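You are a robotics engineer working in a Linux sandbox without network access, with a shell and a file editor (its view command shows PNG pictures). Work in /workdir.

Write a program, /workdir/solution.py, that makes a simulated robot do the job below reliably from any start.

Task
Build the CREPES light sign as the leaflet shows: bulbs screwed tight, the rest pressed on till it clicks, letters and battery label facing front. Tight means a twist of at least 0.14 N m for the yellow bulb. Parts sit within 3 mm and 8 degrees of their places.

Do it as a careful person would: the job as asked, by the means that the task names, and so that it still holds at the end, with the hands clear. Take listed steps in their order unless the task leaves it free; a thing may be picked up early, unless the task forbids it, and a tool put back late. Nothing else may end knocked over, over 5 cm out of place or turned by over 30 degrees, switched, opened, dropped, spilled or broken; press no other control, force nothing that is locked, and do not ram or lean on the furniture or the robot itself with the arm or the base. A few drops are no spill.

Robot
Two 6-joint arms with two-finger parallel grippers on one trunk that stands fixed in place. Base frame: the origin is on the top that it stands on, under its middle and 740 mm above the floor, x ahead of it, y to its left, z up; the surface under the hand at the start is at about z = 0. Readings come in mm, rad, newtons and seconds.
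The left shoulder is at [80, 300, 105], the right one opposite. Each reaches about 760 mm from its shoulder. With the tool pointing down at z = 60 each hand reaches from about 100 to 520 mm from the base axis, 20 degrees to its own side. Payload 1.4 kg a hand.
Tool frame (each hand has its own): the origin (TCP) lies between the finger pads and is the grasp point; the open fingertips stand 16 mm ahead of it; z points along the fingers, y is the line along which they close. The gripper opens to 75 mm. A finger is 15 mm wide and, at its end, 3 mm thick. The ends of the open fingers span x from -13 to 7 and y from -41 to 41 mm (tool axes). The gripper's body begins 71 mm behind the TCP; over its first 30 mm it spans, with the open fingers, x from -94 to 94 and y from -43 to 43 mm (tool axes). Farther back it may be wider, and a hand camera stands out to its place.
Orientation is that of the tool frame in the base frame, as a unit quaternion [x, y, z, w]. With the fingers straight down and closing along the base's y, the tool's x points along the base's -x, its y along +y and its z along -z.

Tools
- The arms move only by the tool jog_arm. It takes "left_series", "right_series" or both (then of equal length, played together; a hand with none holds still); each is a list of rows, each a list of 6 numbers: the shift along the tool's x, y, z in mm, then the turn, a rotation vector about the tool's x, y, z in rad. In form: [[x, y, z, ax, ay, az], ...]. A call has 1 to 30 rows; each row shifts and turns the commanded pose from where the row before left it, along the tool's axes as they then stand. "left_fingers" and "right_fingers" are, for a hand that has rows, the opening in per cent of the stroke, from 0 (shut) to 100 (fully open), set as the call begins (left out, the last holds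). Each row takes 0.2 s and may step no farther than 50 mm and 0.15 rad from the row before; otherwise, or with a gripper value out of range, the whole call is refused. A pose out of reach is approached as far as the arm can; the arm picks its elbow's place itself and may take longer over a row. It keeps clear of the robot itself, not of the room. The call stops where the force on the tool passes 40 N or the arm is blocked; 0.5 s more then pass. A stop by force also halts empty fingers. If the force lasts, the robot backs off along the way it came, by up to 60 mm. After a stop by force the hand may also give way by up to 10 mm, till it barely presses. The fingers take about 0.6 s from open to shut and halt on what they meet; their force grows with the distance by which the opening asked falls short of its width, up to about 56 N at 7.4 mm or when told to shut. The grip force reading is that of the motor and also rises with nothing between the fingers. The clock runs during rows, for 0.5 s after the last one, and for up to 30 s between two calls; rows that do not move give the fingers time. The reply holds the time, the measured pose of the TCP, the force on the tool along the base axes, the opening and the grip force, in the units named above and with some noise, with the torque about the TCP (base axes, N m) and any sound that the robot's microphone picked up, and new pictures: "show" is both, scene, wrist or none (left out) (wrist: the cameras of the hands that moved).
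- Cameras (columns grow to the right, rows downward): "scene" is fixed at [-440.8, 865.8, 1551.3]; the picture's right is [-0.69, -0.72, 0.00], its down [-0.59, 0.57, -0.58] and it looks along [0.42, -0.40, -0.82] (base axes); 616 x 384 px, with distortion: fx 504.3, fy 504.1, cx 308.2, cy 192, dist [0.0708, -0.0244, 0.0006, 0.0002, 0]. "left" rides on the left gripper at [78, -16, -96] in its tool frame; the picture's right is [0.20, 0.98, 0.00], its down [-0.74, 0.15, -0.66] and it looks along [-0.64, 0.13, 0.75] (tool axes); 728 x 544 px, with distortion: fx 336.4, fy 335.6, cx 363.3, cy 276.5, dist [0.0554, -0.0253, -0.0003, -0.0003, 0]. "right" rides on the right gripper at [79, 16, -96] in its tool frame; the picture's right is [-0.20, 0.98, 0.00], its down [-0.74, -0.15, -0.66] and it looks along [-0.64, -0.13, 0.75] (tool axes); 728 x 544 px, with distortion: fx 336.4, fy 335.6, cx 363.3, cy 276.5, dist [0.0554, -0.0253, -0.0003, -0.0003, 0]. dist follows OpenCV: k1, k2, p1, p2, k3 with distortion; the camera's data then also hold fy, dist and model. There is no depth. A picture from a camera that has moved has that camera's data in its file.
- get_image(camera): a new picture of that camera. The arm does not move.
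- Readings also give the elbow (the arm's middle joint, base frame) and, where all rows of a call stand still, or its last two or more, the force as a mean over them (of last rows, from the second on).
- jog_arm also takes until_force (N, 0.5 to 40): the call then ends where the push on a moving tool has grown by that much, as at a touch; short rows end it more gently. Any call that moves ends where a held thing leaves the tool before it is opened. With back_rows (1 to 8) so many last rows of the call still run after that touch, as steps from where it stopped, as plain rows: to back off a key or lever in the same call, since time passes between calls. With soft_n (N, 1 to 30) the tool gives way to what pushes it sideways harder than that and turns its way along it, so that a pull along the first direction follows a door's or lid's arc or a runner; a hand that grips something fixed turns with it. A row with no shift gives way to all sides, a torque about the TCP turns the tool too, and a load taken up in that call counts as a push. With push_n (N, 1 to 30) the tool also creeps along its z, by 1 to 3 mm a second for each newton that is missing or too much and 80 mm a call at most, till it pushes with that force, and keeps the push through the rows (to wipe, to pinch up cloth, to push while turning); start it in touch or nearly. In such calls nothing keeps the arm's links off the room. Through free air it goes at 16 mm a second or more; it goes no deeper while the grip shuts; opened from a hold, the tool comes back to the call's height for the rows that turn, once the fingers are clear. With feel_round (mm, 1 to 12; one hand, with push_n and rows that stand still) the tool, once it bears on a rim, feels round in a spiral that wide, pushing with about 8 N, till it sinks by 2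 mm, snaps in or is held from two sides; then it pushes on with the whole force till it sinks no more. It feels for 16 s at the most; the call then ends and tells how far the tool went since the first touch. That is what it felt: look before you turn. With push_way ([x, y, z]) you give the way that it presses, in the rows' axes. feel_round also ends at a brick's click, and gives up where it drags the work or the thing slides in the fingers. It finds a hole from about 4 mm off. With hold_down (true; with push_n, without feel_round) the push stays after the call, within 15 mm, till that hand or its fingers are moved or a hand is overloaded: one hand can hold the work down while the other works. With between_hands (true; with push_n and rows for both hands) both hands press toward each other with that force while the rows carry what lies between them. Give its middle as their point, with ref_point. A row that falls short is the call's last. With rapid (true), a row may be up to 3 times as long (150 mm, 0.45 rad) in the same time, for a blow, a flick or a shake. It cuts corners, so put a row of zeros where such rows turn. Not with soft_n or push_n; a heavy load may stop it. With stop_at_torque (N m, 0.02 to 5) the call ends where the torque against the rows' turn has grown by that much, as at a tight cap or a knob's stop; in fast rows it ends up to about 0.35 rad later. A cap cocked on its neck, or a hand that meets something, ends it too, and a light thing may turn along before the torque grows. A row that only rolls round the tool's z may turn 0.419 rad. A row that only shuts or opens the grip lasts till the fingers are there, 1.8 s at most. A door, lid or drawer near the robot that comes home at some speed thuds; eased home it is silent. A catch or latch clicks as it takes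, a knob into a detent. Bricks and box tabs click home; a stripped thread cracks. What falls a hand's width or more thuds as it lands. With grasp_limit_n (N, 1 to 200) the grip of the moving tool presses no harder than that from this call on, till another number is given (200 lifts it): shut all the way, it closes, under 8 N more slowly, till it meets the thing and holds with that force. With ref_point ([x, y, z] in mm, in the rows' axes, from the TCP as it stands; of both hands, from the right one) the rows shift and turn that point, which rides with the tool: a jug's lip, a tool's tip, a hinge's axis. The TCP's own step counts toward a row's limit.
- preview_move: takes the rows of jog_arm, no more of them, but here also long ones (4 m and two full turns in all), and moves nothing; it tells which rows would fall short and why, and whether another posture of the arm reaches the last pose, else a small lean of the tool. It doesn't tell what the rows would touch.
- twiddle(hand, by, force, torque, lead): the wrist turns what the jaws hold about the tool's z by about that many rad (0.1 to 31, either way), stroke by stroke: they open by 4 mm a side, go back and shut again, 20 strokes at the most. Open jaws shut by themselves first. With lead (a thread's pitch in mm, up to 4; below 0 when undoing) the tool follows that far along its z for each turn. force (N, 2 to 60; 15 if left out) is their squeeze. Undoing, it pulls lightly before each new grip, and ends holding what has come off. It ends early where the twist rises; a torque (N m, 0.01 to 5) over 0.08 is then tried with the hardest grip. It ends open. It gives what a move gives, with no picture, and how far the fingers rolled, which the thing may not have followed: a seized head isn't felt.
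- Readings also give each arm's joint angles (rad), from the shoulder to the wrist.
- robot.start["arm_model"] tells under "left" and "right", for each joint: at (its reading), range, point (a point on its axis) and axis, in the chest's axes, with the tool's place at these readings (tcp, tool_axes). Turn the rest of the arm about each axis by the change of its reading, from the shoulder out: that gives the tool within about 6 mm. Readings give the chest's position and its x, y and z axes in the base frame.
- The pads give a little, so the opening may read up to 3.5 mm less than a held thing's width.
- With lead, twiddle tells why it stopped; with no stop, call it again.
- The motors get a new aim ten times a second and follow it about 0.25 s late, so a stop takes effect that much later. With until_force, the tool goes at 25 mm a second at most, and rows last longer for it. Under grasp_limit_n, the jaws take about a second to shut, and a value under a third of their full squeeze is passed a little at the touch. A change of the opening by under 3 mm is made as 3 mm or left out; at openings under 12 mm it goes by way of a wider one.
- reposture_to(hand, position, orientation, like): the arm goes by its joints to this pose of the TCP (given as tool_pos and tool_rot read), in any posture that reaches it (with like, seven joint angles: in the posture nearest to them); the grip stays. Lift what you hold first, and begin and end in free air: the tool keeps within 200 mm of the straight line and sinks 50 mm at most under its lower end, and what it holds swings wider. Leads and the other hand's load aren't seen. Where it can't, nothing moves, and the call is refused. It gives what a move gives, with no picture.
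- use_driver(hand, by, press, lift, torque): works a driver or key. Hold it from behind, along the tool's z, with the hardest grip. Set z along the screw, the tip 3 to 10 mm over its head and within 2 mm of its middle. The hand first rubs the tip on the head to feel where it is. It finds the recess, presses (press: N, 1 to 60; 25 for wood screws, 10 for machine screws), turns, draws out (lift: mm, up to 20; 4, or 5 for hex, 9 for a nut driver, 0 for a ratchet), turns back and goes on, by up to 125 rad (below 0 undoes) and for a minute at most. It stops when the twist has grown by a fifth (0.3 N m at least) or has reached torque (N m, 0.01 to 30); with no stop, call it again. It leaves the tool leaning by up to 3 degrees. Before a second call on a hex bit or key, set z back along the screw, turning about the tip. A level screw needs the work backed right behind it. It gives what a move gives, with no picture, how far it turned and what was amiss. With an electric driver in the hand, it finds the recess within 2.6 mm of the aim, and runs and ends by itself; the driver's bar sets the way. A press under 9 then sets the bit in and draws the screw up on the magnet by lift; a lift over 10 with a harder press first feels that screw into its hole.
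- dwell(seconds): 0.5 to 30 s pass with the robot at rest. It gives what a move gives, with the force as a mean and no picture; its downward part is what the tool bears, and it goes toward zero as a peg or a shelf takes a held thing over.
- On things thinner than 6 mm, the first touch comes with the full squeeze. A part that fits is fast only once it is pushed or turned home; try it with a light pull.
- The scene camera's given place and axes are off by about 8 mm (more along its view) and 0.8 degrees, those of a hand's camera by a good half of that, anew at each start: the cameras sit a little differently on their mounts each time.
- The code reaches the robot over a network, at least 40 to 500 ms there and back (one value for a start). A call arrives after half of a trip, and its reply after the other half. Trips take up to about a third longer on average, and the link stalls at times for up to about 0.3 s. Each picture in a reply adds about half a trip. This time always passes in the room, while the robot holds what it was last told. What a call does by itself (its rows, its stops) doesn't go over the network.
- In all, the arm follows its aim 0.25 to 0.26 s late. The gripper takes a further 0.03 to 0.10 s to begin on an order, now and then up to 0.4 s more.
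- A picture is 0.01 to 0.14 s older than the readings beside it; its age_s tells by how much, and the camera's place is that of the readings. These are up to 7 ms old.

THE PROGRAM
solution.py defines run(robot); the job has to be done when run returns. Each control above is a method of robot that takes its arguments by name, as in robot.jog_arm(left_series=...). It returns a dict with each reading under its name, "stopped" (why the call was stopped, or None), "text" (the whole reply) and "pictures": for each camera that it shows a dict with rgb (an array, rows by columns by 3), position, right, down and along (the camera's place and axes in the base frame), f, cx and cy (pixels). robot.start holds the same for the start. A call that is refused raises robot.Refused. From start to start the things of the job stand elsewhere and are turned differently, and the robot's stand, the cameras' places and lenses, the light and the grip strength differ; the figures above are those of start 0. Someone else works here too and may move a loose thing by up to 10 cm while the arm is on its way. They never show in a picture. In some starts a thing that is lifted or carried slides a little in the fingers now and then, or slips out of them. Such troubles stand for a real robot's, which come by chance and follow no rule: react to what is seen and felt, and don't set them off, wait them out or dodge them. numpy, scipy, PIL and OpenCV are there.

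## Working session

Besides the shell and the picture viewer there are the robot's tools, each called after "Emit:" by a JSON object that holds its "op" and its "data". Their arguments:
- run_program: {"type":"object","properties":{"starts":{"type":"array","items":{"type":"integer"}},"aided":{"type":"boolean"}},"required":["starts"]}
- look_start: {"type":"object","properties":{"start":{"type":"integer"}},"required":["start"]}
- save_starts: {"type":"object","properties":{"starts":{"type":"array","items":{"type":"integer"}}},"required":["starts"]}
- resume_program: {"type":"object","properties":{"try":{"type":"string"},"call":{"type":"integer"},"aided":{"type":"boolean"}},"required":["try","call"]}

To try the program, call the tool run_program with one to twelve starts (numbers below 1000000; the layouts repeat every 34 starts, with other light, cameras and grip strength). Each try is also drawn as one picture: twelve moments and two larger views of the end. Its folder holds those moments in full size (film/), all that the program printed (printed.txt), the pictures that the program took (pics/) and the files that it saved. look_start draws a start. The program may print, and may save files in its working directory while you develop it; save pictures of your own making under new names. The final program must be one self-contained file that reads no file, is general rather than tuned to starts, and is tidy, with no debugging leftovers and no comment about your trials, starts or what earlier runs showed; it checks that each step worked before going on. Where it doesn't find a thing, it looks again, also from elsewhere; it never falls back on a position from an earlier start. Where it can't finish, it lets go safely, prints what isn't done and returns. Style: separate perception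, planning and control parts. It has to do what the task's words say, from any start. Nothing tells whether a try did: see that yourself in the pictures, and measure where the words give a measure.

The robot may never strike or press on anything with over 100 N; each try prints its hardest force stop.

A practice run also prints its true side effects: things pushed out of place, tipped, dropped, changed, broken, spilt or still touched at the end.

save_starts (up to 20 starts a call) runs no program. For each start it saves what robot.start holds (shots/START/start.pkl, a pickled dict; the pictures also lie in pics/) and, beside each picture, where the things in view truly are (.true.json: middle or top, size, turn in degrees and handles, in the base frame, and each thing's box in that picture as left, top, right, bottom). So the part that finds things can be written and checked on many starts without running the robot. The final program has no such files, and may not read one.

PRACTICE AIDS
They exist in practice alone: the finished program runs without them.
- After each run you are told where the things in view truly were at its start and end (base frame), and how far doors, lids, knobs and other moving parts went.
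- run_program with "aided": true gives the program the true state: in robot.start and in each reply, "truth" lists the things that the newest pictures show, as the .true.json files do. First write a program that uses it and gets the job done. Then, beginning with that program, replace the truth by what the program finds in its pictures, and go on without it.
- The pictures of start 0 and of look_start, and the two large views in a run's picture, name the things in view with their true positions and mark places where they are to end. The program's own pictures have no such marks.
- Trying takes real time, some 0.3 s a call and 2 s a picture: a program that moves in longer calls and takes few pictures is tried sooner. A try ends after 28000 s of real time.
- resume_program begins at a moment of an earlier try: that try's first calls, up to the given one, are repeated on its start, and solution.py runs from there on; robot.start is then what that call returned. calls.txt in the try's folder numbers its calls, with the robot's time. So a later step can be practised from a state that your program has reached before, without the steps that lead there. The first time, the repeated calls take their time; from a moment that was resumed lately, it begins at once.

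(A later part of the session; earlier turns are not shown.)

```bash
cd /workdir; cat src/82*.py src/85*.py src/90*.py
```

```text
# ----------------------------------------------------------------------------------------------
# Control: pressing parts home
# ----------------------------------------------------------------------------------------------

PUSHES = (16.0, 22.0, 28.0, 34.0)


class Fitter:
    """Lines a held part up with its seat on the base, lowers it and presses it till it clicks."""

    def __init__(self, mover):
        self.mover, self.rig, self.eyes, self.room = mover, mover.rig, mover.eyes, mover.room

    def locate(self, picture, seat):
        """A seat's pose as a picture shows it, or None."""
        hold = self.mover.hold
        others = [(thing.kind.model, hold.pose if hold and thing is hold.thing else thing.pose)
                  for thing in self.room.things if thing.seated or thing.socket is not None or hold and thing is hold.thing]
        fit = self.eyes.measure(picture, self.eyes.base, self.rig.calibration.base, spread_of(1.0, 0.2),
                                [14, 9, 6, 3, 2, 1.5], others)
        if fit.support < 0.4 or fit.count < 25:
            return None
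        self.eyes.learn(picture, fit)
        return picture.camera @ fit.seen_from @ seat.frame

    def align(self, seat):
        """Brings the held part over its seat by eye; returns the pose that it is to have there."""
        hold, arm = self.mover.hold, self.mover.hold.arm
        for count in range(6):
            picture = self.eyes.picture(arm)
            self.mover.regard(picture)
            seen = self.locate(picture, seat)
            goal = self.rig.calibration.base @ seat.frame if seen is None else seen
            if hold.thing.kind.round:
                goal = goal @ pose(turn(2, heading(inverse(goal) @ hold.pose)))
            error, leeway = to_step(inverse(goal) @ hold.pose), 1.0 + 0.25 * count
            if count and seen is not None and np.hypot(*error[:2]) < 0.5 * leeway and norm(error[3:]) < 0.014 * leeway:
                return goal
            reach, tool = self.mover.reach(arm, hold.thing), hold.tool_for(goal)
            if reach.room(tool) < -0.04 or reach.hand_clearance(tool, hold.grip.width) < -5.0:
                raise NoWay(f"the {hold.thing.kind.name} has slid too far in the fingers")
            arm.correct(shift(0, 0, seat.lead + 4.0) @ tool, look=True)
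            self.mover.check_hold()
        raise Setback(f"the {hold.thing.kind.name} could not be lined up")

    def lower(self, goal, height):
        """Lowers the held part to that high over its goal; returns how high it stays."""
        hold = self.mover.hold
        hold.arm.correct(hold.tool_for(goal @ shift(0, 0, height)), (5.0, 0.03))
        self.mover.check_hold()
        return (inverse(goal) @ hold.pose)[2, 3]

    def lift_out(self, goal, seat):
        hold = self.mover.hold
        hold.arm.correct(shift(0, 0, seat.lead + 6.0 - (inverse(goal) @ hold.pose)[2, 3]) @ hold.arm.tool, look=True)
        self.mover.check_hold()

    def push(self, force, rows, **options):
        arm = self.mover.hold.arm
        arm.jog([arm.aim] * rows, push_n=force, push_way=(-arm.tool[2, :3]).round(4).tolist(), **options)
        self.mover.check_hold()

    def press_home(self, seat):
        """Presses the held part, which hangs over its seat, home and lets go of it."""
        thing = self.mover.hold.thing
        for attempt in range(3):
            goal, self.rig.heard = self.align(seat), ""
            entered = self.lower(goal, 0.0) < 0.5 * seat.lead
            if not entered and attempt:
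                self.push(12.0, 6, feel_round=3.0)
            for force in PUSHES if entered or attempt else ():
                if not self.rig.clicked:
                    self.push(force, 6)
            self.push(1.0, 5)
            if self.rig.clicked:
                thing.seated = True
                self.mover.let_go(self.rig.calibration.base @ seat.frame, opening_for(self.mover.hold.grip.width, True))
                return
            self.lift_out(goal, seat)
        raise Setback(f"the {thing.kind.name} did not click home")
# ----------------------------------------------------------------------------------------------
# Control: screwing in a bulb
# ----------------------------------------------------------------------------------------------

STROKE_GAP, SPIN_GRIP, SEAT_TWIST = 2 * GLOBE_RADIUS + 17.0, 12.0, 0.2


class Screwer:
    """Sets a bulb into its socket, starts its thread and turns it tight, stroke by stroke."""

    def __init__(self, fitter):
        self.fitter, self.mover = fitter, fitter.mover
        self.rig, self.eyes = fitter.rig, fitter.eyes

    def start_thread(self, seat, screwing=True):
        """Sets the held bulb, which hangs over a socket, on its thread, gives it a first turn and lets go."""
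        hold, arm = self.mover.hold, self.mover.hold.arm
        goal = self.fitter.align(seat)
        if self.fitter.lower(goal, -2.0) > 3.5:
            self.fitter.lift_out(goal, seat)
            raise Setback("the bulb did not go into its socket")
        if screwing:
            reach = self.mover.reach(arm, hold.thing)
            tools = stroke_from(reach, goal, hold.tool_for(goal @ shift(0, 0, -2.0)), 2 * GLOBE_RADIUS + 9.0)
            if len(tools) > 2:
                arm.jog(paced(arm.as_read(tools), FAST, True))
                self.mover.check_hold()
        hold.thing.socket = seat
        self.mover.let_go(self.rig.calibration.base @ seat.frame, STROKE_GAP, look=True)
        self.inspect(arm, hold.thing)

    def inspect(self, arm, thing):
        """Measures a bulb in its socket; returns the socket's pose and how far the bulb has still to sink."""
        picture = self.eyes.picture(arm)
        socket = self.fitter.locate(picture, thing.socket)
        socket = self.rig.calibration.base @ thing.socket.frame if socket is None else socket
        guess = socket @ shift(0, 0, thing.pose[2, 3] - thing.socket.frame[2, 3])
        others = [(self.eyes.base, socket @ inverse(thing.socket.frame))]
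        fit = fit_model(thing.kind.model, picture, inverse(picture.camera) @ guess, spread_of([1, 1, 5], [4, 4, 0.1]),
                        [20, 12, 7, 4, 2, 1.5], [(model, inverse(picture.camera) @ at) for model, at in others])
        globe = carry(inverse(socket) @ picture.camera @ fit.seen_from, [0.0, 0.0, GLOBE_CENTRE]) - GLOBE_CENTRE * UP
        if fit.support < 0.35:
            thing.socket, thing.dropped = None, True
            self.mover.room.lose(thing)
            raise Setback("the bulb is not in its socket")
        thing.pose = self.rig.calibration.base @ thing.socket.frame @ shift(0, 0, globe[2])
        return socket @ shift(*0.5 * globe[:2], 0), globe[2] + THREAD_LENGTH

    def screw_tight(self, thing):
        """Turns a bulb that stands in its socket till the twist rises, and checks that it has gone down."""
        reaches = self.mover.reaches(thing)
        hand, tools = best_stroke(reaches, thing.pose, STROKE_GAP)
        if len(tools) < 6:
            raise Setback("there is no room to turn the bulb")
        arm, planned = self.mover.working_arm(hand), thing.pose
        self.mover.travel(arm, reaches[hand].joints(reaches[hand].eased(tools[0] @ shift(0, 0, -BACK_OFF))), STROKE_GAP)
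        socket, left = self.inspect(arm, thing)
        tools = shift(*(socket @ shift(0, 0, left - THREAD_LENGTH) - planned)[:3, 3]) @ tools
        self.mover.move(arm, arm.line(arm.tool, tools[0], (12.0, 0.04)))
        twisted, sunk = False, 0.0
        for _ in range(int(np.ceil((THREAD_LENGTH + 5.0) / (tools[0, 2, 3] - tools[-1, 2, 3]))) + 1):
            stroke = shift(0, 0, -min(sunk, left)) @ tools
            stroke[:, 2, 3] = np.maximum(stroke[:, 2, 3], tools[0, 2, 3] - left)
            twisted = self.turn_stroke(arm, stroke)
            sunk += tools[0, 2, 3] - tools[-1, 2, 3]
            if twisted:
                break
        self.mover.back_off(arm, look=True)
        if self.inspect(arm, thing)[1] > 2.5 or not twisted:
            raise Setback("the bulb has not turned tight")
        thing.seated = True

    def turn_stroke(self, arm, stroke):
        """Swings the open hand back, grips the globe, turns it and opens; returns whether the twist rose."""
        nearest = np.argmin(norm(to_step(inverse(arm.tool) @ stroke)[:, 3:], axis=1))
        if nearest:
            self.mover.move(arm, paced(arm.as_read(stroke[nearest::-1]), SWIFT, True), rapid=True)
        arm.grip(0.0, grasp_limit_n=SPIN_GRIP)
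        if abs(arm.gap - 2 * GLOBE_RADIUS + 1.0) > 5.0:
            self.mover.back_off(arm, STROKE_GAP)
            raise Setback("the bulb was not gripped")
        stopped = arm.jog(paced(arm.as_read(stroke), FAST, True), stop_at_torque=SEAT_TWIST)
        arm.grip(STROKE_GAP)
        return bool(stopped)
# ----------------------------------------------------------------------------------------------
# The job
# ----------------------------------------------------------------------------------------------

MOST_MOVES = 16


class Job:
    """The leaflet's steps, each tried anew from what is seen till it is done."""

    def __init__(self, robot):
        self.rig, self.kinds, self.random = Rig(robot), kit(), np.random.default_rng(0)
        self.eyes = Eyes(self.rig, self.kinds)
        self.room = Room(self.rig.calibration, self.eyes.base)
        self.mover = Mover(self.rig, self.eyes, self.room)
        self.scout = Scout(self.mover, self.random)
        self.fitter = Fitter(self.mover)
        self.screwer = Screwer(self.fitter)
        self.open_seats, self.setbacks = seats(), 0

    def build(self):
        self.scout.survey()
        base = self.rig.calibration.base
        bulbs = np.mean([thing.middle for thing in self.scout.find(self.kinds["bulb"])] or [base[:3, 3]], 0)
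        foot = ARM_FOOT * [1, np.sign(bulbs[1]), 1]
        self.open_seats[:len(SOCKETS)] = sorted(self.open_seats[:len(SOCKETS)],
                                                key=lambda seat: -norm((base @ seat.frame)[:3, 3] - foot))
        for seat in list(self.open_seats):
            self.fill(seat)

    def fill(self, seat):
        self.setbacks = 0
        for _ in range(MOST_MOVES):
            try:
                if self.advance(seat):
                    self.open_seats.remove(seat)
                    return
            except Setback as setback:
                print(f"{seat.name}: {setback}")
                self.setbacks += 1
                self.put_away()

    def advance(self, seat):
        """Brings a part one move nearer to a seat; returns whether it is fast there."""
        things = self.scout.find(self.kinds[seat.kind])
        if not things:
            raise Setback(f"no {seat.kind} was found")
        for thing in things:
            if thing.socket is seat:
                self.screwer.screw_tight(thing)
                return True
            if seat.kind == "battery" and thing.upright and not thing.oriented:
                self.scout.read_label(thing)
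        thing, chain = self.choose(things, seat)
        if not chain:
            self.make_reachable(thing, seat)
            return False
        transfer = chain[0]
        self.mover.take(thing, transfer)
        lift, place = self.lift_at(transfer.source, thing.kind), transfer.station.seat
        if place is None:
            self.mover.carry_over(transfer.target, lift, 22.0)
            self.mover.put_down(transfer.target)
        elif seat.kind == "bulb":
            self.mover.carry_over(self.wound_back(transfer.target), lift, place.lead + 10.0)
            self.screwer.start_thread(place, screwing=place is seat)
        else:
            self.mover.carry_over(transfer.target, lift, place.lead + 10.0)
            self.fitter.press_home(seat)
        return thing.seated

    @staticmethod
    def lift_at(frame, kind):
        """How far a part has to go straight up from where it rests."""
        return 24.0 if kind.name == "bulb" or carry(frame, kind.shell)[:, 2].min() > 15.0 else 12.0

    def wound_back(self, target):
        """The held bulb's pose in a socket, spun so that the hand can give it the longest first turn."""
        hold = self.mover.hold
        reach, tool = self.mover.reach(hold.arm, hold.thing), hold.tool_for(target)
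        tools = longest_stroke(reach, target, tool, opening_for(hold.grip.width, True))
        tools = tools[reach.room(shift(0, 0, 18.0) @ tools) > LEAST_ROOM] if len(tools) else tools
        return tools[min(2, len(tools) // 2)] @ hold.in_tool if len(tools) else target

    def layovers(self, thing, seat=None):
        """The stations at which a part can be left on its way."""
        kind, base = thing.kind, self.rig.calibration.base
        if kind.name == "bulb":
            taken = [other.socket for other in self.room.things if other is not thing] + [seat]
            return [Station(base @ other.frame @ SPINS, other.lead + 8.0, 0.5, other) for other in self.open_seats
                    if other.kind == "bulb" and not any(other is used for used in taken)]
        return [Station(shift(*place, 0) @ SPINS @ rest, 12.0,
                        0.002 * max(0.0, 110.0 - width) + self.random.uniform(0, 0.01 + 0.1 * self.setbacks))
                for place, width in self.room.free_spots(thing) for rest in kind.rests[:kind.layovers]
                if width > 62 or abs(rest[2, 2]) > 0.9]

    def choose(self, things, seat):
        """The part with the cheapest chain of transfers to a seat, and that chain (empty if there is none)."""
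        plans = []
        for thing in things:
            spins = SPINS if thing.kind.round else np.eye(4)[None]
            stations = [Station(thing.pose @ spins, self.lift_at(thing.pose, thing.kind)), *self.layovers(thing, seat),
                        Station(self.rig.calibration.base @ seat.frame @ spins, seat.lead + 8.0, 0.0, seat)]
            planner = TransferPlanner(thing.kind, self.mover.reaches(thing), stations, thing.shunned,
                                      direct=seat.kind != "battery" or thing.oriented)
            plans.append((*planner.plan(), thing))
        _, chain, thing = min(plans, key=lambda plan: (plan[0], foot_distance(plan[2].middle)))
        return thing, chain

    def make_reachable(self, thing, seat):
        """With no chain of transfers: draws a far part nearer, else looks for more free space."""
        far, self.setbacks = foot_distance(thing.middle) > 470, self.setbacks + 1
        low = carry(thing.pose, thing.kind.shell)[:, 2].max() < 45
        drag = plan_drag(self.mover.reaches(thing), thing.kind, thing.pose, self.random) if low else None
        if drag and (far or self.setbacks > 2):
            self.mover.drag(thing, drag)
            return
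        for centre in (thing.middle, (self.rig.calibration.base @ seat.frame)[:3, 3]):
            points = table_points(centre, 200.0, 20)
            unseen = self.room.unexplained()[map_cells(points)] > LEVELS[1]
            if unseen.any():
                self.scout.look_round(Wish(points[unseen], 300.0, tried=thing.views))

    def put_away(self):
        """After a setback: sets a held part down wherever that can be done, and lifts a hand that is low."""
        hold = self.mover.hold
        if hold is None:
            return
        thing, places = hold.thing, []
        reach, gap = self.mover.reach(hold.arm, thing), opening_for(hold.grip.width)
        for station in self.layovers(thing):
            tools = hold.tool_for(station.poses)
            room = np.minimum(reach.room(tools), reach.room(shift(0, 0, station.lift) @ tools))
            for index in np.flatnonzero(room > 0.05):
                if reach.hand_clearance(tools[index], gap) > 3.0:
                    travel = np.abs(reach.joints(tools[index]) - hold.arm.joints).max()
                    places.append((station.cost + 0.3 * travel - min(room[index], 0.2), station, station.poses[index]))
        for _, station, target in sorted(places, key=lambda place: place[0])[:12]:
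            try:
                self.mover.carry_over(target, 24.0 * (hold.pose[2, 3] < 75), station.lift + 6.0)
                if station.seat:
                    self.screwer.start_thread(station.seat, screwing=False)
                else:
                    self.mover.put_down(target)
            except Setback as setback:
                print(f"{thing.kind.name}: {setback}")
            if self.mover.hold is None:
                thing.shunned.append((hold.arm.hand, hold.grip))
                return
        raise Setback(f"the {thing.kind.name} can not be put down")

    def finish(self):
        for arm in self.rig.arms.values():
            try:
                self.mover.park(arm)
            except Setback:
                self.mover.rise(arm, TALLEST)
        if self.open_seats:
            print("Not done: " + ", ".join(seat.name for seat in self.open_seats))
        else:
            print("The sign is built.")


def run(robot):
    job = Job(robot)
    try:
        job.build()
    except Setback as setback:
        print(f"Stopped: {setback}")
    job.finish()
```

```bash
cd /workdir; cat src/55*.py src/60*.py src/65*.py src/66*.py
```

```text
# ----------------------------------------------------------------------------------------------
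# Planning: the hand's shape, and how each kind of part can rest and be gripped
# ----------------------------------------------------------------------------------------------


def lattice(corners, counts):
    """Points that fill a quadrilateral (4 corners) or the faces of a hexahedron (two rings of 4)."""
    corners = np.asarray(corners, float).reshape(-1, 4, 3)
    u, v, w = (axis.ravel()[:, None] for axis in np.meshgrid(*(np.linspace(0, 1, n) for n in counts), indexing="ij"))
    rings = [(1 - v) * ((1 - u) * ring[0] + u * ring[1]) + v * ((1 - u) * ring[3] + u * ring[2]) for ring in corners]
    outside = np.any(np.hstack([u, v, w]) % 1 == 0, 1)
    return ((1 - w) * rings[0] + w * rings[-1])[outside]


def block_corners(x0, x1, y0, y1, z0, z1):
    return np.array([[(x, y, z) for x, y in rectangle(x0, x1, y0, y1)] for z in (z0, z1)], float)


class HandShape:
    """Points on a gripper, its camera and its arm."""

    CAMERA_PROFILE = [(70, -103), (87, -88), (101, -105), (84, -121)]

    def __init__(self, hand):
        self.hand = hand
        fingers = []
        for side in (-1, 1):
            rings = finger_rings(FINGER + [FINGER_ROOT], side)
            fingers.append(np.vstack([lattice(rings[k:k + 2], counts)
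                                      for k, counts in enumerate([(2, 3, 5), (2, 4, 4), (2, 4, 2)])]))
        camera = [[(x, -16 * SIDE[hand] + dy, z) for x, z in self.CAMERA_PROFILE] for dy in (-14, 14)]
        drum = [(-44 + 36 * np.cos(a), 36 * np.sin(a), z) for a in np.arange(8) * np.pi / 4 for z in (-125, -160, -195)]
        body = np.vstack([lattice(block_corners(-96, 14, -43, 43, -101, -69), (5, 4, 2)), lattice(camera, (2, 2, 2)),
                          [(40, -8 * SIDE[hand], -100)], drum])
        self.points = np.vstack(fingers + [body])
        self.spread = np.concatenate([np.full(len(fingers[0]), -0.5), np.full(len(fingers[1]), 0.5), np.zeros(len(body))])
        self.points, keep = np.unique(np.round(np.c_[self.points, self.spread], 1), axis=0, return_index=True)
        self.points, self.spread = self.points[:, :3], self.spread[keep]
        self.margins = 0.03 * np.linalg.norm(self.points, axis=1)

    def opened(self, gap):
        return self.points + np.multiply.outer(np.multiply.outer(gap, self.spread), [0.0, 1.0, 0.0])

    def forearm(self, joints):
        """Points round the forearm and the wrist, in the room."""
        places = arm_chain(self.hand, joints)[1]
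        elbow, knuckle = places[..., 2:3, :], places[..., 3:4, :]
        middles = knuckle + np.array([0.0, 0.25, 0.5, 0.75])[:, None] * (elbow - knuckle)
        around = 42.0 * np.vstack([np.eye(3)[:2], -np.eye(3)])
        return (middles[..., None, :] + around).reshape(middles.shape[:-2] + (-1, 3))


@dataclass
class Grip:
    """A tool pose in a part's own frame; firm grips may press the part home."""
    tool: np.ndarray
    width: float
    cost: float
    firm: bool


def grips_round(skin, closing, point, lead, leans, cost=0.0, firm_within=-1.0):
    """Grips closing along x (0) or y (1) with a point that far ahead of the TCP, leaning from straight down."""
    grips = []
    for lean, flip in product(np.radians(leans), (0.0, np.pi)):
        rotation = turn(closing, lean) @ turn(2, np.pi / 2 * (1 - closing) + flip) @ turn(1, np.pi)
        tool = pose(rotation, point) @ shift(0, 0, -lead)
        x, y, z = carry(inverse(tool), skin).T
        back = np.interp(-z, [-section[0] for section in FINGER], [section[2] for section in FINGER])
        between, pads = (z < 16) & (x < 8) & (x > back - 1), (z < 15) & (z > -22) & (np.abs(x) < 6.5)
        if pads.sum() < 10 or z.min() < -58:
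            continue
        low, high = y[pads].min(), y[pads].max()
        if y[between].min() > low - 1.1 and y[between].max() < high + 1.1:
            firm = abs(lean) <= np.radians(firm_within)
            grips.append(Grip(tool @ shift(0, (low + high) / 2, 0), high - low + 1, cost, firm))
    return grips


def resting(model, rotation):
    """The pose of a model so turned that it touches the table, with its middle over the origin."""
    middle = rotation @ model.middle
    return pose(rotation, [-middle[0], -middle[1], -(model.points @ rotation[2] - model.radius[:, 0]).min()])


@dataclass
class Kind:
    """A kind of part. It may be left in its first few rests; a round one looks alike after any spin about z."""
    name: str
    model: Model
    colour: int
    rests: list
    layovers: int
    grips: list
    squeeze: float
    least_area: float
    round: bool = False
    skin: np.ndarray = field(init=False)
    shell: np.ndarray = field(init=False)

    def __post_init__(self):
        self.rests = [resting(self.model, rotation) for rotation in self.rests]
        self.skin, self.shell = self.model.skin(2), self.model.skin(9)

    def yaws(self, rest):
        """The turns on the table that make it look different."""
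        return [0.0] if self.round and rest[2, 2] > 0.9 else np.radians(np.arange(0, 360, 10))


QUARTER = np.pi / 2
STAND_UP_LEANS = np.array([-130, -120, -110, -100, -90, -80, -70, -65, -60, -55, -50, -42])


def letter_kind(letter):
    model = letter_model(letter)
    skin, lying = model.skin(1), QUARTER + np.arctan2(5, 70)
    height = {"C": 72, "E": 78, "P": 67, "R": 67, "S": 72}[letter]
    grips = grips_round(skin, 0, (0, 0, height), 10, np.concatenate([STAND_UP_LEANS, -STAND_UP_LEANS]), 0.1)
    grips += grips_round(skin, 0, (0, 0, height), 4, [-32, -24, -16, -8, 8, 16, 24, 32], 0.45, 45)
    grips += grips_round(skin, 0, (0, 0, 8.5), 7, np.outer([-1, 1], np.arange(60, 141, 10)).ravel(), 0.1)
    grips += grips_round(skin, 1, (0, 0, 81), -6, np.arange(-50, 51, 7.1), 0.0, 45)
    grips += grips_round(skin, 1, (0, 0, 75), 0, [-110, -90, -70, -60, 60, 70, 90, 110], 0.2)
    rests = [turn(0, lying), np.eye(3), turn(0, -lying), turn(1, -QUARTER), turn(1, QUARTER)]
    return Kind(letter, model, RED, rests, 2, grips, 45.0, 700.0)


def battery_kind():
    model = battery_model()
    skin, grips = model.skin(1), []
    for height, upright in ((64, 0), (11, 180)):
        grips += grips_round(skin, 0, (0, 0, height), 6, upright + np.concatenate([STAND_UP_LEANS, -STAND_UP_LEANS]), 0.1)
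        for closing in (0, 1):
            grips += grips_round(skin, closing, (0, 0, height), 0, upright + np.arange(-40, 41, 8), 0.0, 45)
        grips += grips_round(skin, 1, (0, 0, height), 0, upright + np.array([-110, -90, -70, -60, 60, 70, 90, 110]), 0.2)
    grips += grips_round(skin, 0, (0, 0, 37.5), 6, np.outer([-1, 1], np.arange(50, 131, 10)).ravel(), 0.1)
    rests = [turn(0, QUARTER), np.eye(3), turn(0, -QUARTER), turn(0, np.pi), turn(1, QUARTER), turn(1, -QUARTER)]
    return Kind("battery", model, PALE, rests, 3, grips, 45.0, 800.0)


def knob_kind():
    model = knob_model()
    grips = grips_round(model.skin(1), 1, (0, 0, 12), 8, np.arange(-48, 49, 8), 0.0, 45)
    grips += grips_round(model.skin(1), 1, (0, 0, 10.5), 8, np.outer([-1, 1], np.arange(56, 181, 12)).ravel(), 0.2)
    return Kind("knob", model, PALE, [np.eye(3), turn(1, QUARTER)], 1, grips, 40.0, 250.0, True)


def bulb_kind():
    model = bulb_model()
    grips = grips_round(model.skin(1), 1, (0, 0, GLOBE_CENTRE), 3, np.arange(-64, 65, 8), 0.0, 90)
    kind = Kind("bulb", model, YELLOW, [np.eye(3), turn(1, QUARTER - 0.16)], 0, grips, 20.0, 600.0, True)
    kind.rests[0] = shift(0, 0, BLOCK_FLOOR)
    return kind


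def kit():
    kinds = [bulb_kind(), knob_kind(), battery_kind()] + [letter_kind(letter) for letter in sorted(set(WORD))]
    return {kind.name: kind for kind in kinds}
# ----------------------------------------------------------------------------------------------
# Planning: free space and the ways through it
# ----------------------------------------------------------------------------------------------

MAP_CELL, MAP_CORNER, MAP_SHAPE = 2.5, np.array([-200.0, -800.0]), (480, 640)
LEAST_ROOM, LEAST_CLEARANCE = 0.03, 2.5


def map_cells(points):
    cells = ((points[..., :2] - MAP_CORNER) / MAP_CELL).astype(np.int32)
    return cells[..., 0].clip(0, MAP_SHAPE[0] - 1), cells[..., 1].clip(0, MAP_SHAPE[1] - 1)


def stamp_column(heights, x, y, radius, top):
    mark = np.zeros(MAP_SHAPE, np.uint8)
    row, col = map_cells(np.array([x, y]))
    cv2.circle(mark, (int(col), int(row)), int(radius / MAP_CELL), 1, -1)
    np.maximum(heights, mark * np.int16(top), out=heights)


def stamp_points(heights, points):
    np.maximum.at(heights, map_cells(points), points[:, 2].astype(np.int16) + 1)


class Terrain:
    """The heights of all that stands on the table, widened in steps to tell how clear a point is."""

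    STEPS = np.array([0, 1, 2, 3, 5, 7, 10])

    def __init__(self, heights):
        self.heights = np.stack([cv2.dilate(heights, disc(step)) for step in self.STEPS], -1)
        self.heights[self.heights == 0] = -100

    def clearance(self, points, margins=0.0):
        """The least clearance (mm, up to 25) of each set of points; the table top counts three times as far."""
        over = points[..., 2:].astype(np.float32) - self.heights[map_cells(points)]
        beside = np.minimum(over, (self.STEPS * MAP_CELL).astype(np.float32)).max(-1)
        return np.minimum(beside - margins, 3 * (points[..., 2] - margins)).min(-1)


class Reach:
    """What one arm can do in a given terrain; joints are readings, poses are true."""

    def __init__(self, shape, calibration, terrain):
        self.hand, self.shape, self.calibration, self.terrain = shape.hand, shape, calibration, terrain

    def joints(self, tools):
        return self.calibration.read_joints(self.hand, tools)

    def room(self, tools):
        return joint_room(self.joints(tools))

    def hand_clearance(self, tools, gaps):
        return self.terrain.clearance(carry(tools, self.shape.opened(gaps)), self.shape.margins)

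    def clearance(self, joints, gap, load=None):
        """Of the hand, the forearm and the points (tool frame) of what it holds."""
        tools = self.calibration.true_tool(self.hand, joints)
        least = np.minimum(self.hand_clearance(tools, gap), self.terrain.clearance(self.shape.forearm(joints)))
        if load is not None:
            points = carry(tools, load)
            least = np.minimum(least, np.minimum(self.terrain.clearance(points), points[..., 2].min(-1) - 3.0))
        return least

    def eased(self, tool):
        """The pose, leant outward about the TCP as far as the wrist needs it."""
        for _ in range(12):
            joints = self.joints(tool)
            excess = joints[3] - JOINT_HIGH[3] + 0.02
            if excess <= 0:
                break
            axis = arm_chain(self.hand, joints)[2][3]
            tool = pose(Rotation.from_rotvec(-axis * (0.5 * excess + 0.004)).as_matrix() @ tool[:3, :3], tool[:3, 3])
        return tool

    def raised(self, joints, rise, draw_in=0.0):
        tool = arm_pose(self.hand, joints)
        inward = unit((ARM_FOOT * [1, SIDE[self.hand], 1] - tool[:3, 3]) * [1, 1, 0])
        moved = arm_joints(self.hand, shift(*(rise * UP + draw_in * inward)) @ tool)
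        moved[[0, 4, 5]] = joints[[0, 4, 5]]
        return np.clip(moved, JOINT_LOW + 0.02, JOINT_HIGH - 0.02)

    def route(self, start, end, gap, load=None):
        """Joint angles, closely spaced, along a free way from start to end; None if none is found."""
        heights = [arm_pose(self.hand, joints)[2, 3] for joints in (start, end)]
        ways = [[start, end]]
        for draw_in, rise in product((0.0, 90.0), (0.0, 35.0, 70.0, 110.0, 160.0, 230.0)):
            tops = [self.raised(joints, max(heights) + rise - height, draw_in) for joints, height in zip((start, end), heights)]
            ways.append([start, *tops, end])
        for rise, share in product((60.0, 130.0), (0.0, 1.0)):
            first, last = self.raised(start, rise), self.raised(end, rise)
            high = self.raised((first + last) / 2, 80.0, 80.0)
            ways.append([start, first, np.where(np.arange(6) < 4, high, last * share + first * (1 - share)), last, end])
        best, best_spare = None, -np.inf
        for corners in ways:
            path = np.vstack([np.linspace(a, b, 2 + int(np.abs(b - a).max() / 0.025))[1:]
                              for a, b in zip(corners, corners[1:])])
            path = np.vstack([start, path])
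            clear = self.clearance(path, gap, load)
            places = arm_pose(self.hand, path)[:, :3, 3]
            gone = np.concatenate([[0.0], np.cumsum(np.linalg.norm(np.diff(places, axis=0), axis=1))])
            wanted = np.minimum(17.0, np.minimum(clear[0] + 0.12 * gone, clear[-1] + 0.12 * (gone[-1] - gone)) - 2.0)
            spare = np.min(clear - wanted)
            if spare >= 0:
                return path
            if spare > best_spare and clear.min() >= min(LEAST_CLEARANCE, clear[0] - 1.0, clear[-1] - 1.0):
                best, best_spare = path, spare
        return best
# ----------------------------------------------------------------------------------------------
# Planning: chains of transfers that bring a part to its seat
# ----------------------------------------------------------------------------------------------

SPINS = pose(turn(2, np.arange(24) * np.pi / 12))
BACK_OFF = 42.0


def opening_for(width, tight=False):
    return np.minimum(width + (9.0 if tight else 22.0), STROKE)


@dataclass
class Station:
    """Poses in which a part may be left, how far it must go straight up there, what that costs, and the seat there."""
    poses: np.ndarray
    lift: float
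    cost: float = 0.0
    seat: Seat = None


@dataclass
class Transfer:
    """One hand takes the part from one pose and leaves it in another, at a station."""
    hand: str
    grip: Grip
    source: np.ndarray
    target: np.ndarray
    station: Station


class TransferPlanner:
    """The cheapest chain from the first station to the last; clearances are checked only as they are needed."""

    def __init__(self, kind, reaches, stations, shunned=(), direct=True):
        self.kind, self.reaches, self.stations = kind, reaches, stations
        self.poses = np.concatenate([station.poses for station in stations])
        sizes = [len(station.poses) for station in stations]
        self.station = np.repeat(np.arange(len(stations)), sizes)
        self.lift = np.repeat([station.lift for station in stations], sizes)
        self.fee = np.repeat([station.cost for station in stations], sizes)
        self.first, self.last = self.station == 0, self.station == len(stations) - 1
        self.tools = np.array([grip.tool for grip in kind.grips])
        self.widths = np.array([grip.width for grip in kind.grips])
        self.costs = np.stack([self._reach_costs(reaches[hand]) for hand in HANDS], 1)
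        lean = np.arccos(np.clip(-self.tools[:, 2, 2], -1, 1))
        firm = np.array([grip.firm for grip in kind.grips])
        self.costs[self.last] += np.where(firm, 2.5 * lean ** 2, np.inf)
        self.costs[self.first] += np.where(firm & (not direct), np.inf, 0.0)
        for hand, grip in shunned:
            self.costs[self.first, HANDS.index(hand)] += [0.6 * (other is grip) for other in kind.grips]
        self.checked = np.zeros(self.costs.shape[:2], bool)

    def _reach_costs(self, reach):
        costs = np.full((len(self.poses), len(self.tools)), np.inf)
        tools = self.poses[:, None] @ self.tools
        foot = ARM_FOOT[:2] * [1, SIDE[reach.hand]]
        likely = (tools[..., 2, 2] < -0.25) & (np.linalg.norm(tools[..., :2, 3] - foot, axis=-1) < 770)
        likely[likely] = joint_room(arm_joints(reach.hand, tools[likely])) > -0.15
        lifted = tools[likely]
        lifted[:, 2, 3] += np.broadcast_to(self.lift[:, None], likely.shape)[likely]
        room = np.minimum(reach.room(tools[likely]), reach.room(lifted))
        least = np.where(self.first | self.last, LEAST_ROOM, 0.08)[np.nonzero(likely)[0]]
        costs[likely] = np.where(room > least, 12 * np.maximum(0.2 - room, 0) ** 2, np.inf)
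        return costs + [grip.cost for grip in self.kind.grips]

    def _check(self, index, side):
        """Adds the cost of nearness to obstacles for all grips of one hand at one pose."""
        reach, costs = self.reaches[HANDS[side]], self.costs[index, side]
        open_ = np.flatnonzero(np.isfinite(costs))
        tools = self.poses[index] @ self.tools[open_]
        gaps = opening_for(self.widths[open_], self.last[index])
        clear = np.min([reach.hand_clearance(tools @ shift(0, 0, -back), gaps) for back in (0, 20, BACK_OFF)], 0)
        least = LEAST_CLEARANCE if self.first[index] or self.last[index] else 5.0
        costs[open_] += np.where(clear > least, 0.005 * np.maximum(14 - clear, 0) ** 2, np.inf)
        self.checked[index, side] = True

    def _cheapest(self):
        """The least cost as far as is known, and (source, side, grip, target) of each transfer in that chain."""
        costs = self.costs.reshape(len(self.poses), -1)
        arrived, rounds, best = np.where(self.first, 0.0, np.inf), [], (np.inf, 0, 0)
        for count in range(1, 6):
            if count >= best[0]:
                break
            taking = arrived[:, None] + costs
            sources = taking.argmin(0)
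            leaving = taking.min(0) + costs
            columns, arrived = leaving.argmin(1), leaving.min(1) + 1.0 + self.fee
            origins = np.arange(len(arrived))
            goal = np.flatnonzero(self.last)[arrived[self.last].argmin()]
            best = min(best, (arrived[goal], count, goal))
            if self.kind.round:
                order = np.lexsort((arrived, self.station))
                origins = order[np.searchsorted(self.station[order], self.station)]
            arrived = np.where(self.first | self.last, np.inf, arrived[origins])
            rounds.append((sources, columns, origins))
        chain, target = [], best[2]
        for number in reversed(range(best[1] if np.isfinite(best[0]) else 0)):
            sources, columns, _ = rounds[number]
            source = sources[columns[target]]
            chain.insert(0, (source, *divmod(columns[target], len(self.tools)), target))
            target = rounds[number - 1][2][source]
        return best[0], chain

    def plan(self):
        """The cost and the transfers; there are none if no chain is possible."""
        for index, side in product(np.flatnonzero(self.first | self.last), (0, 1)):
            self._check(index, side)
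        while True:
            cost, chain = self._cheapest()
            doubtful = {(index, side) for source, side, _, target in chain for index in (source, target)
                        if not self.checked[index, side]}
            if not doubtful:
                return cost, [Transfer(HANDS[side], self.kind.grips[grip], self.poses[source], self.poses[target],
                                       self.stations[self.station[target]]) for source, side, grip, target in chain]
            for index, side in doubtful:
                for other in np.flatnonzero((self.station == self.station[index]) & ~self.checked[:, side]):
                    self._check(other, side)
# ----------------------------------------------------------------------------------------------
# Planning: turning a bulb, and drawing a far part nearer
# ----------------------------------------------------------------------------------------------

SWEEP_STEP = np.radians(5.0)


def swept(reach, axis, tool, gap, count):
    """A tool pose turned clockwise about a frame's z in steps, and at which of them the arm is free."""
    tools = axis @ pose(turn(2, -SWEEP_STEP * np.arange(count))) @ inverse(axis) @ tool
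    joints = reach.joints(tools)
    free = (joint_room(joints) > 0.05) & (joints[:, 2] > 0.6)
    free[free] = reach.hand_clearance(tools[free], gap) > 2.0
    return tools, free


def sinking(tools):
    """The poses of a stroke as they follow the thread down."""
    tools = tools.copy()
    tools[:, 2, 3] -= np.arange(len(tools)) * SWEEP_STEP * THREAD_PITCH / (2 * np.pi)
    return tools


def stroke_from(reach, axis, tool, gap):
    """The poses of a clockwise turn that begins at a tool pose and goes as far as it can."""
    tools, free = swept(reach, axis, tool, gap, 44)
    free[:3] = True
    return sinking(tools[:np.argmin(np.append(free, False))])


def longest_stroke(reach, axis, tool, gap):
    """The poses of the longest clockwise turn that a tool pose can make about an axis, from wherever."""
    tools, free = swept(reach, axis, tool, gap, 144)
    labels, count = ndimage.label(free)
    return tools[labels == 1 + np.argmax(np.bincount(labels)[1:])][:46] if count else tools[:0]


def best_stroke(reaches, bulb, gap):
    """The hand and the tool poses that turn a standing bulb with the fewest strokes and the least lean."""
    options = []
    for hand, lean in product(HANDS, np.radians(np.arange(-48, 49, 4))):
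        tool = bulb @ pose(turn(1, np.pi + lean), GLOBE_CENTRE * UP) @ shift(0, 0, -2)
        tools = longest_stroke(reaches[hand], bulb, tool, gap)
        options.append((len(tools) - 20 * abs(lean), hand, sinking(tools)))
    return max(options, key=lambda option: option[0])[1:]


@dataclass
class Drag:
    """A tool pose with the shut fingertips on top of a part, and the pull along the table."""
    hand: str
    tool: np.ndarray
    pull: np.ndarray


def plan_drag(reaches, kind, frame, random):
    """The steepest way to draw a part toward an arm over free table, or None."""
    skin, shell = carry(frame, kind.skin), carry(frame, kind.shell)
    top = skin[skin[:, 2] > skin[:, 2].max() - 2.5]
    contact = np.append(top[:, :2].mean(0), top[:, 2].max())
    options = []
    for hand, aside, length in product(HANDS, (0.0, -0.4, 0.4, -0.8, 0.8, -1.2, 1.2), (120.0, 70.0)):
        reach, outward = reaches[hand], contact - ARM_FOOT * [1, SIDE[hand], 1]
        azimuth = np.arctan2(outward[1], outward[0])
        pull = turn(2, azimuth + aside) @ [-length, 0.0, 0.0]
        along = pose(position=np.outer(np.linspace(0, 1, 7), pull))
        room_beside = reach.terrain.clearance(carry(along, shell * [1, 1, 0] + 9 * UP))
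        if room_beside[1:].min() < min(room_beside[0], 15.0) or room_beside[-1] < 12.0:
            continue
        for tilt, roll in product(np.radians(np.arange(20, 80, 5)), (0.0, QUARTER, -QUARTER)):
            tool = pose(turn(2, azimuth) @ turn(1, np.pi - tilt) @ turn(2, roll), contact) @ shift(0, 0, -15)
            tools = np.concatenate([along @ tool, [shift(0, 0, 15) @ tool, tool @ shift(0, 0, -BACK_OFF)]])
            if reach.room(tools).min() > 0.05 and reach.hand_clearance(tools, 0.0).min() > 4.0:
                cost = tilt + 0.3 * abs(aside) + 0.1 * abs(roll) - length / 200 + random.uniform(0, 0.1)
                options.append((cost, Drag(hand, tool, pull)))
                break
    return min(options, key=lambda option: option[0], default=(0.0, None))[1]
```

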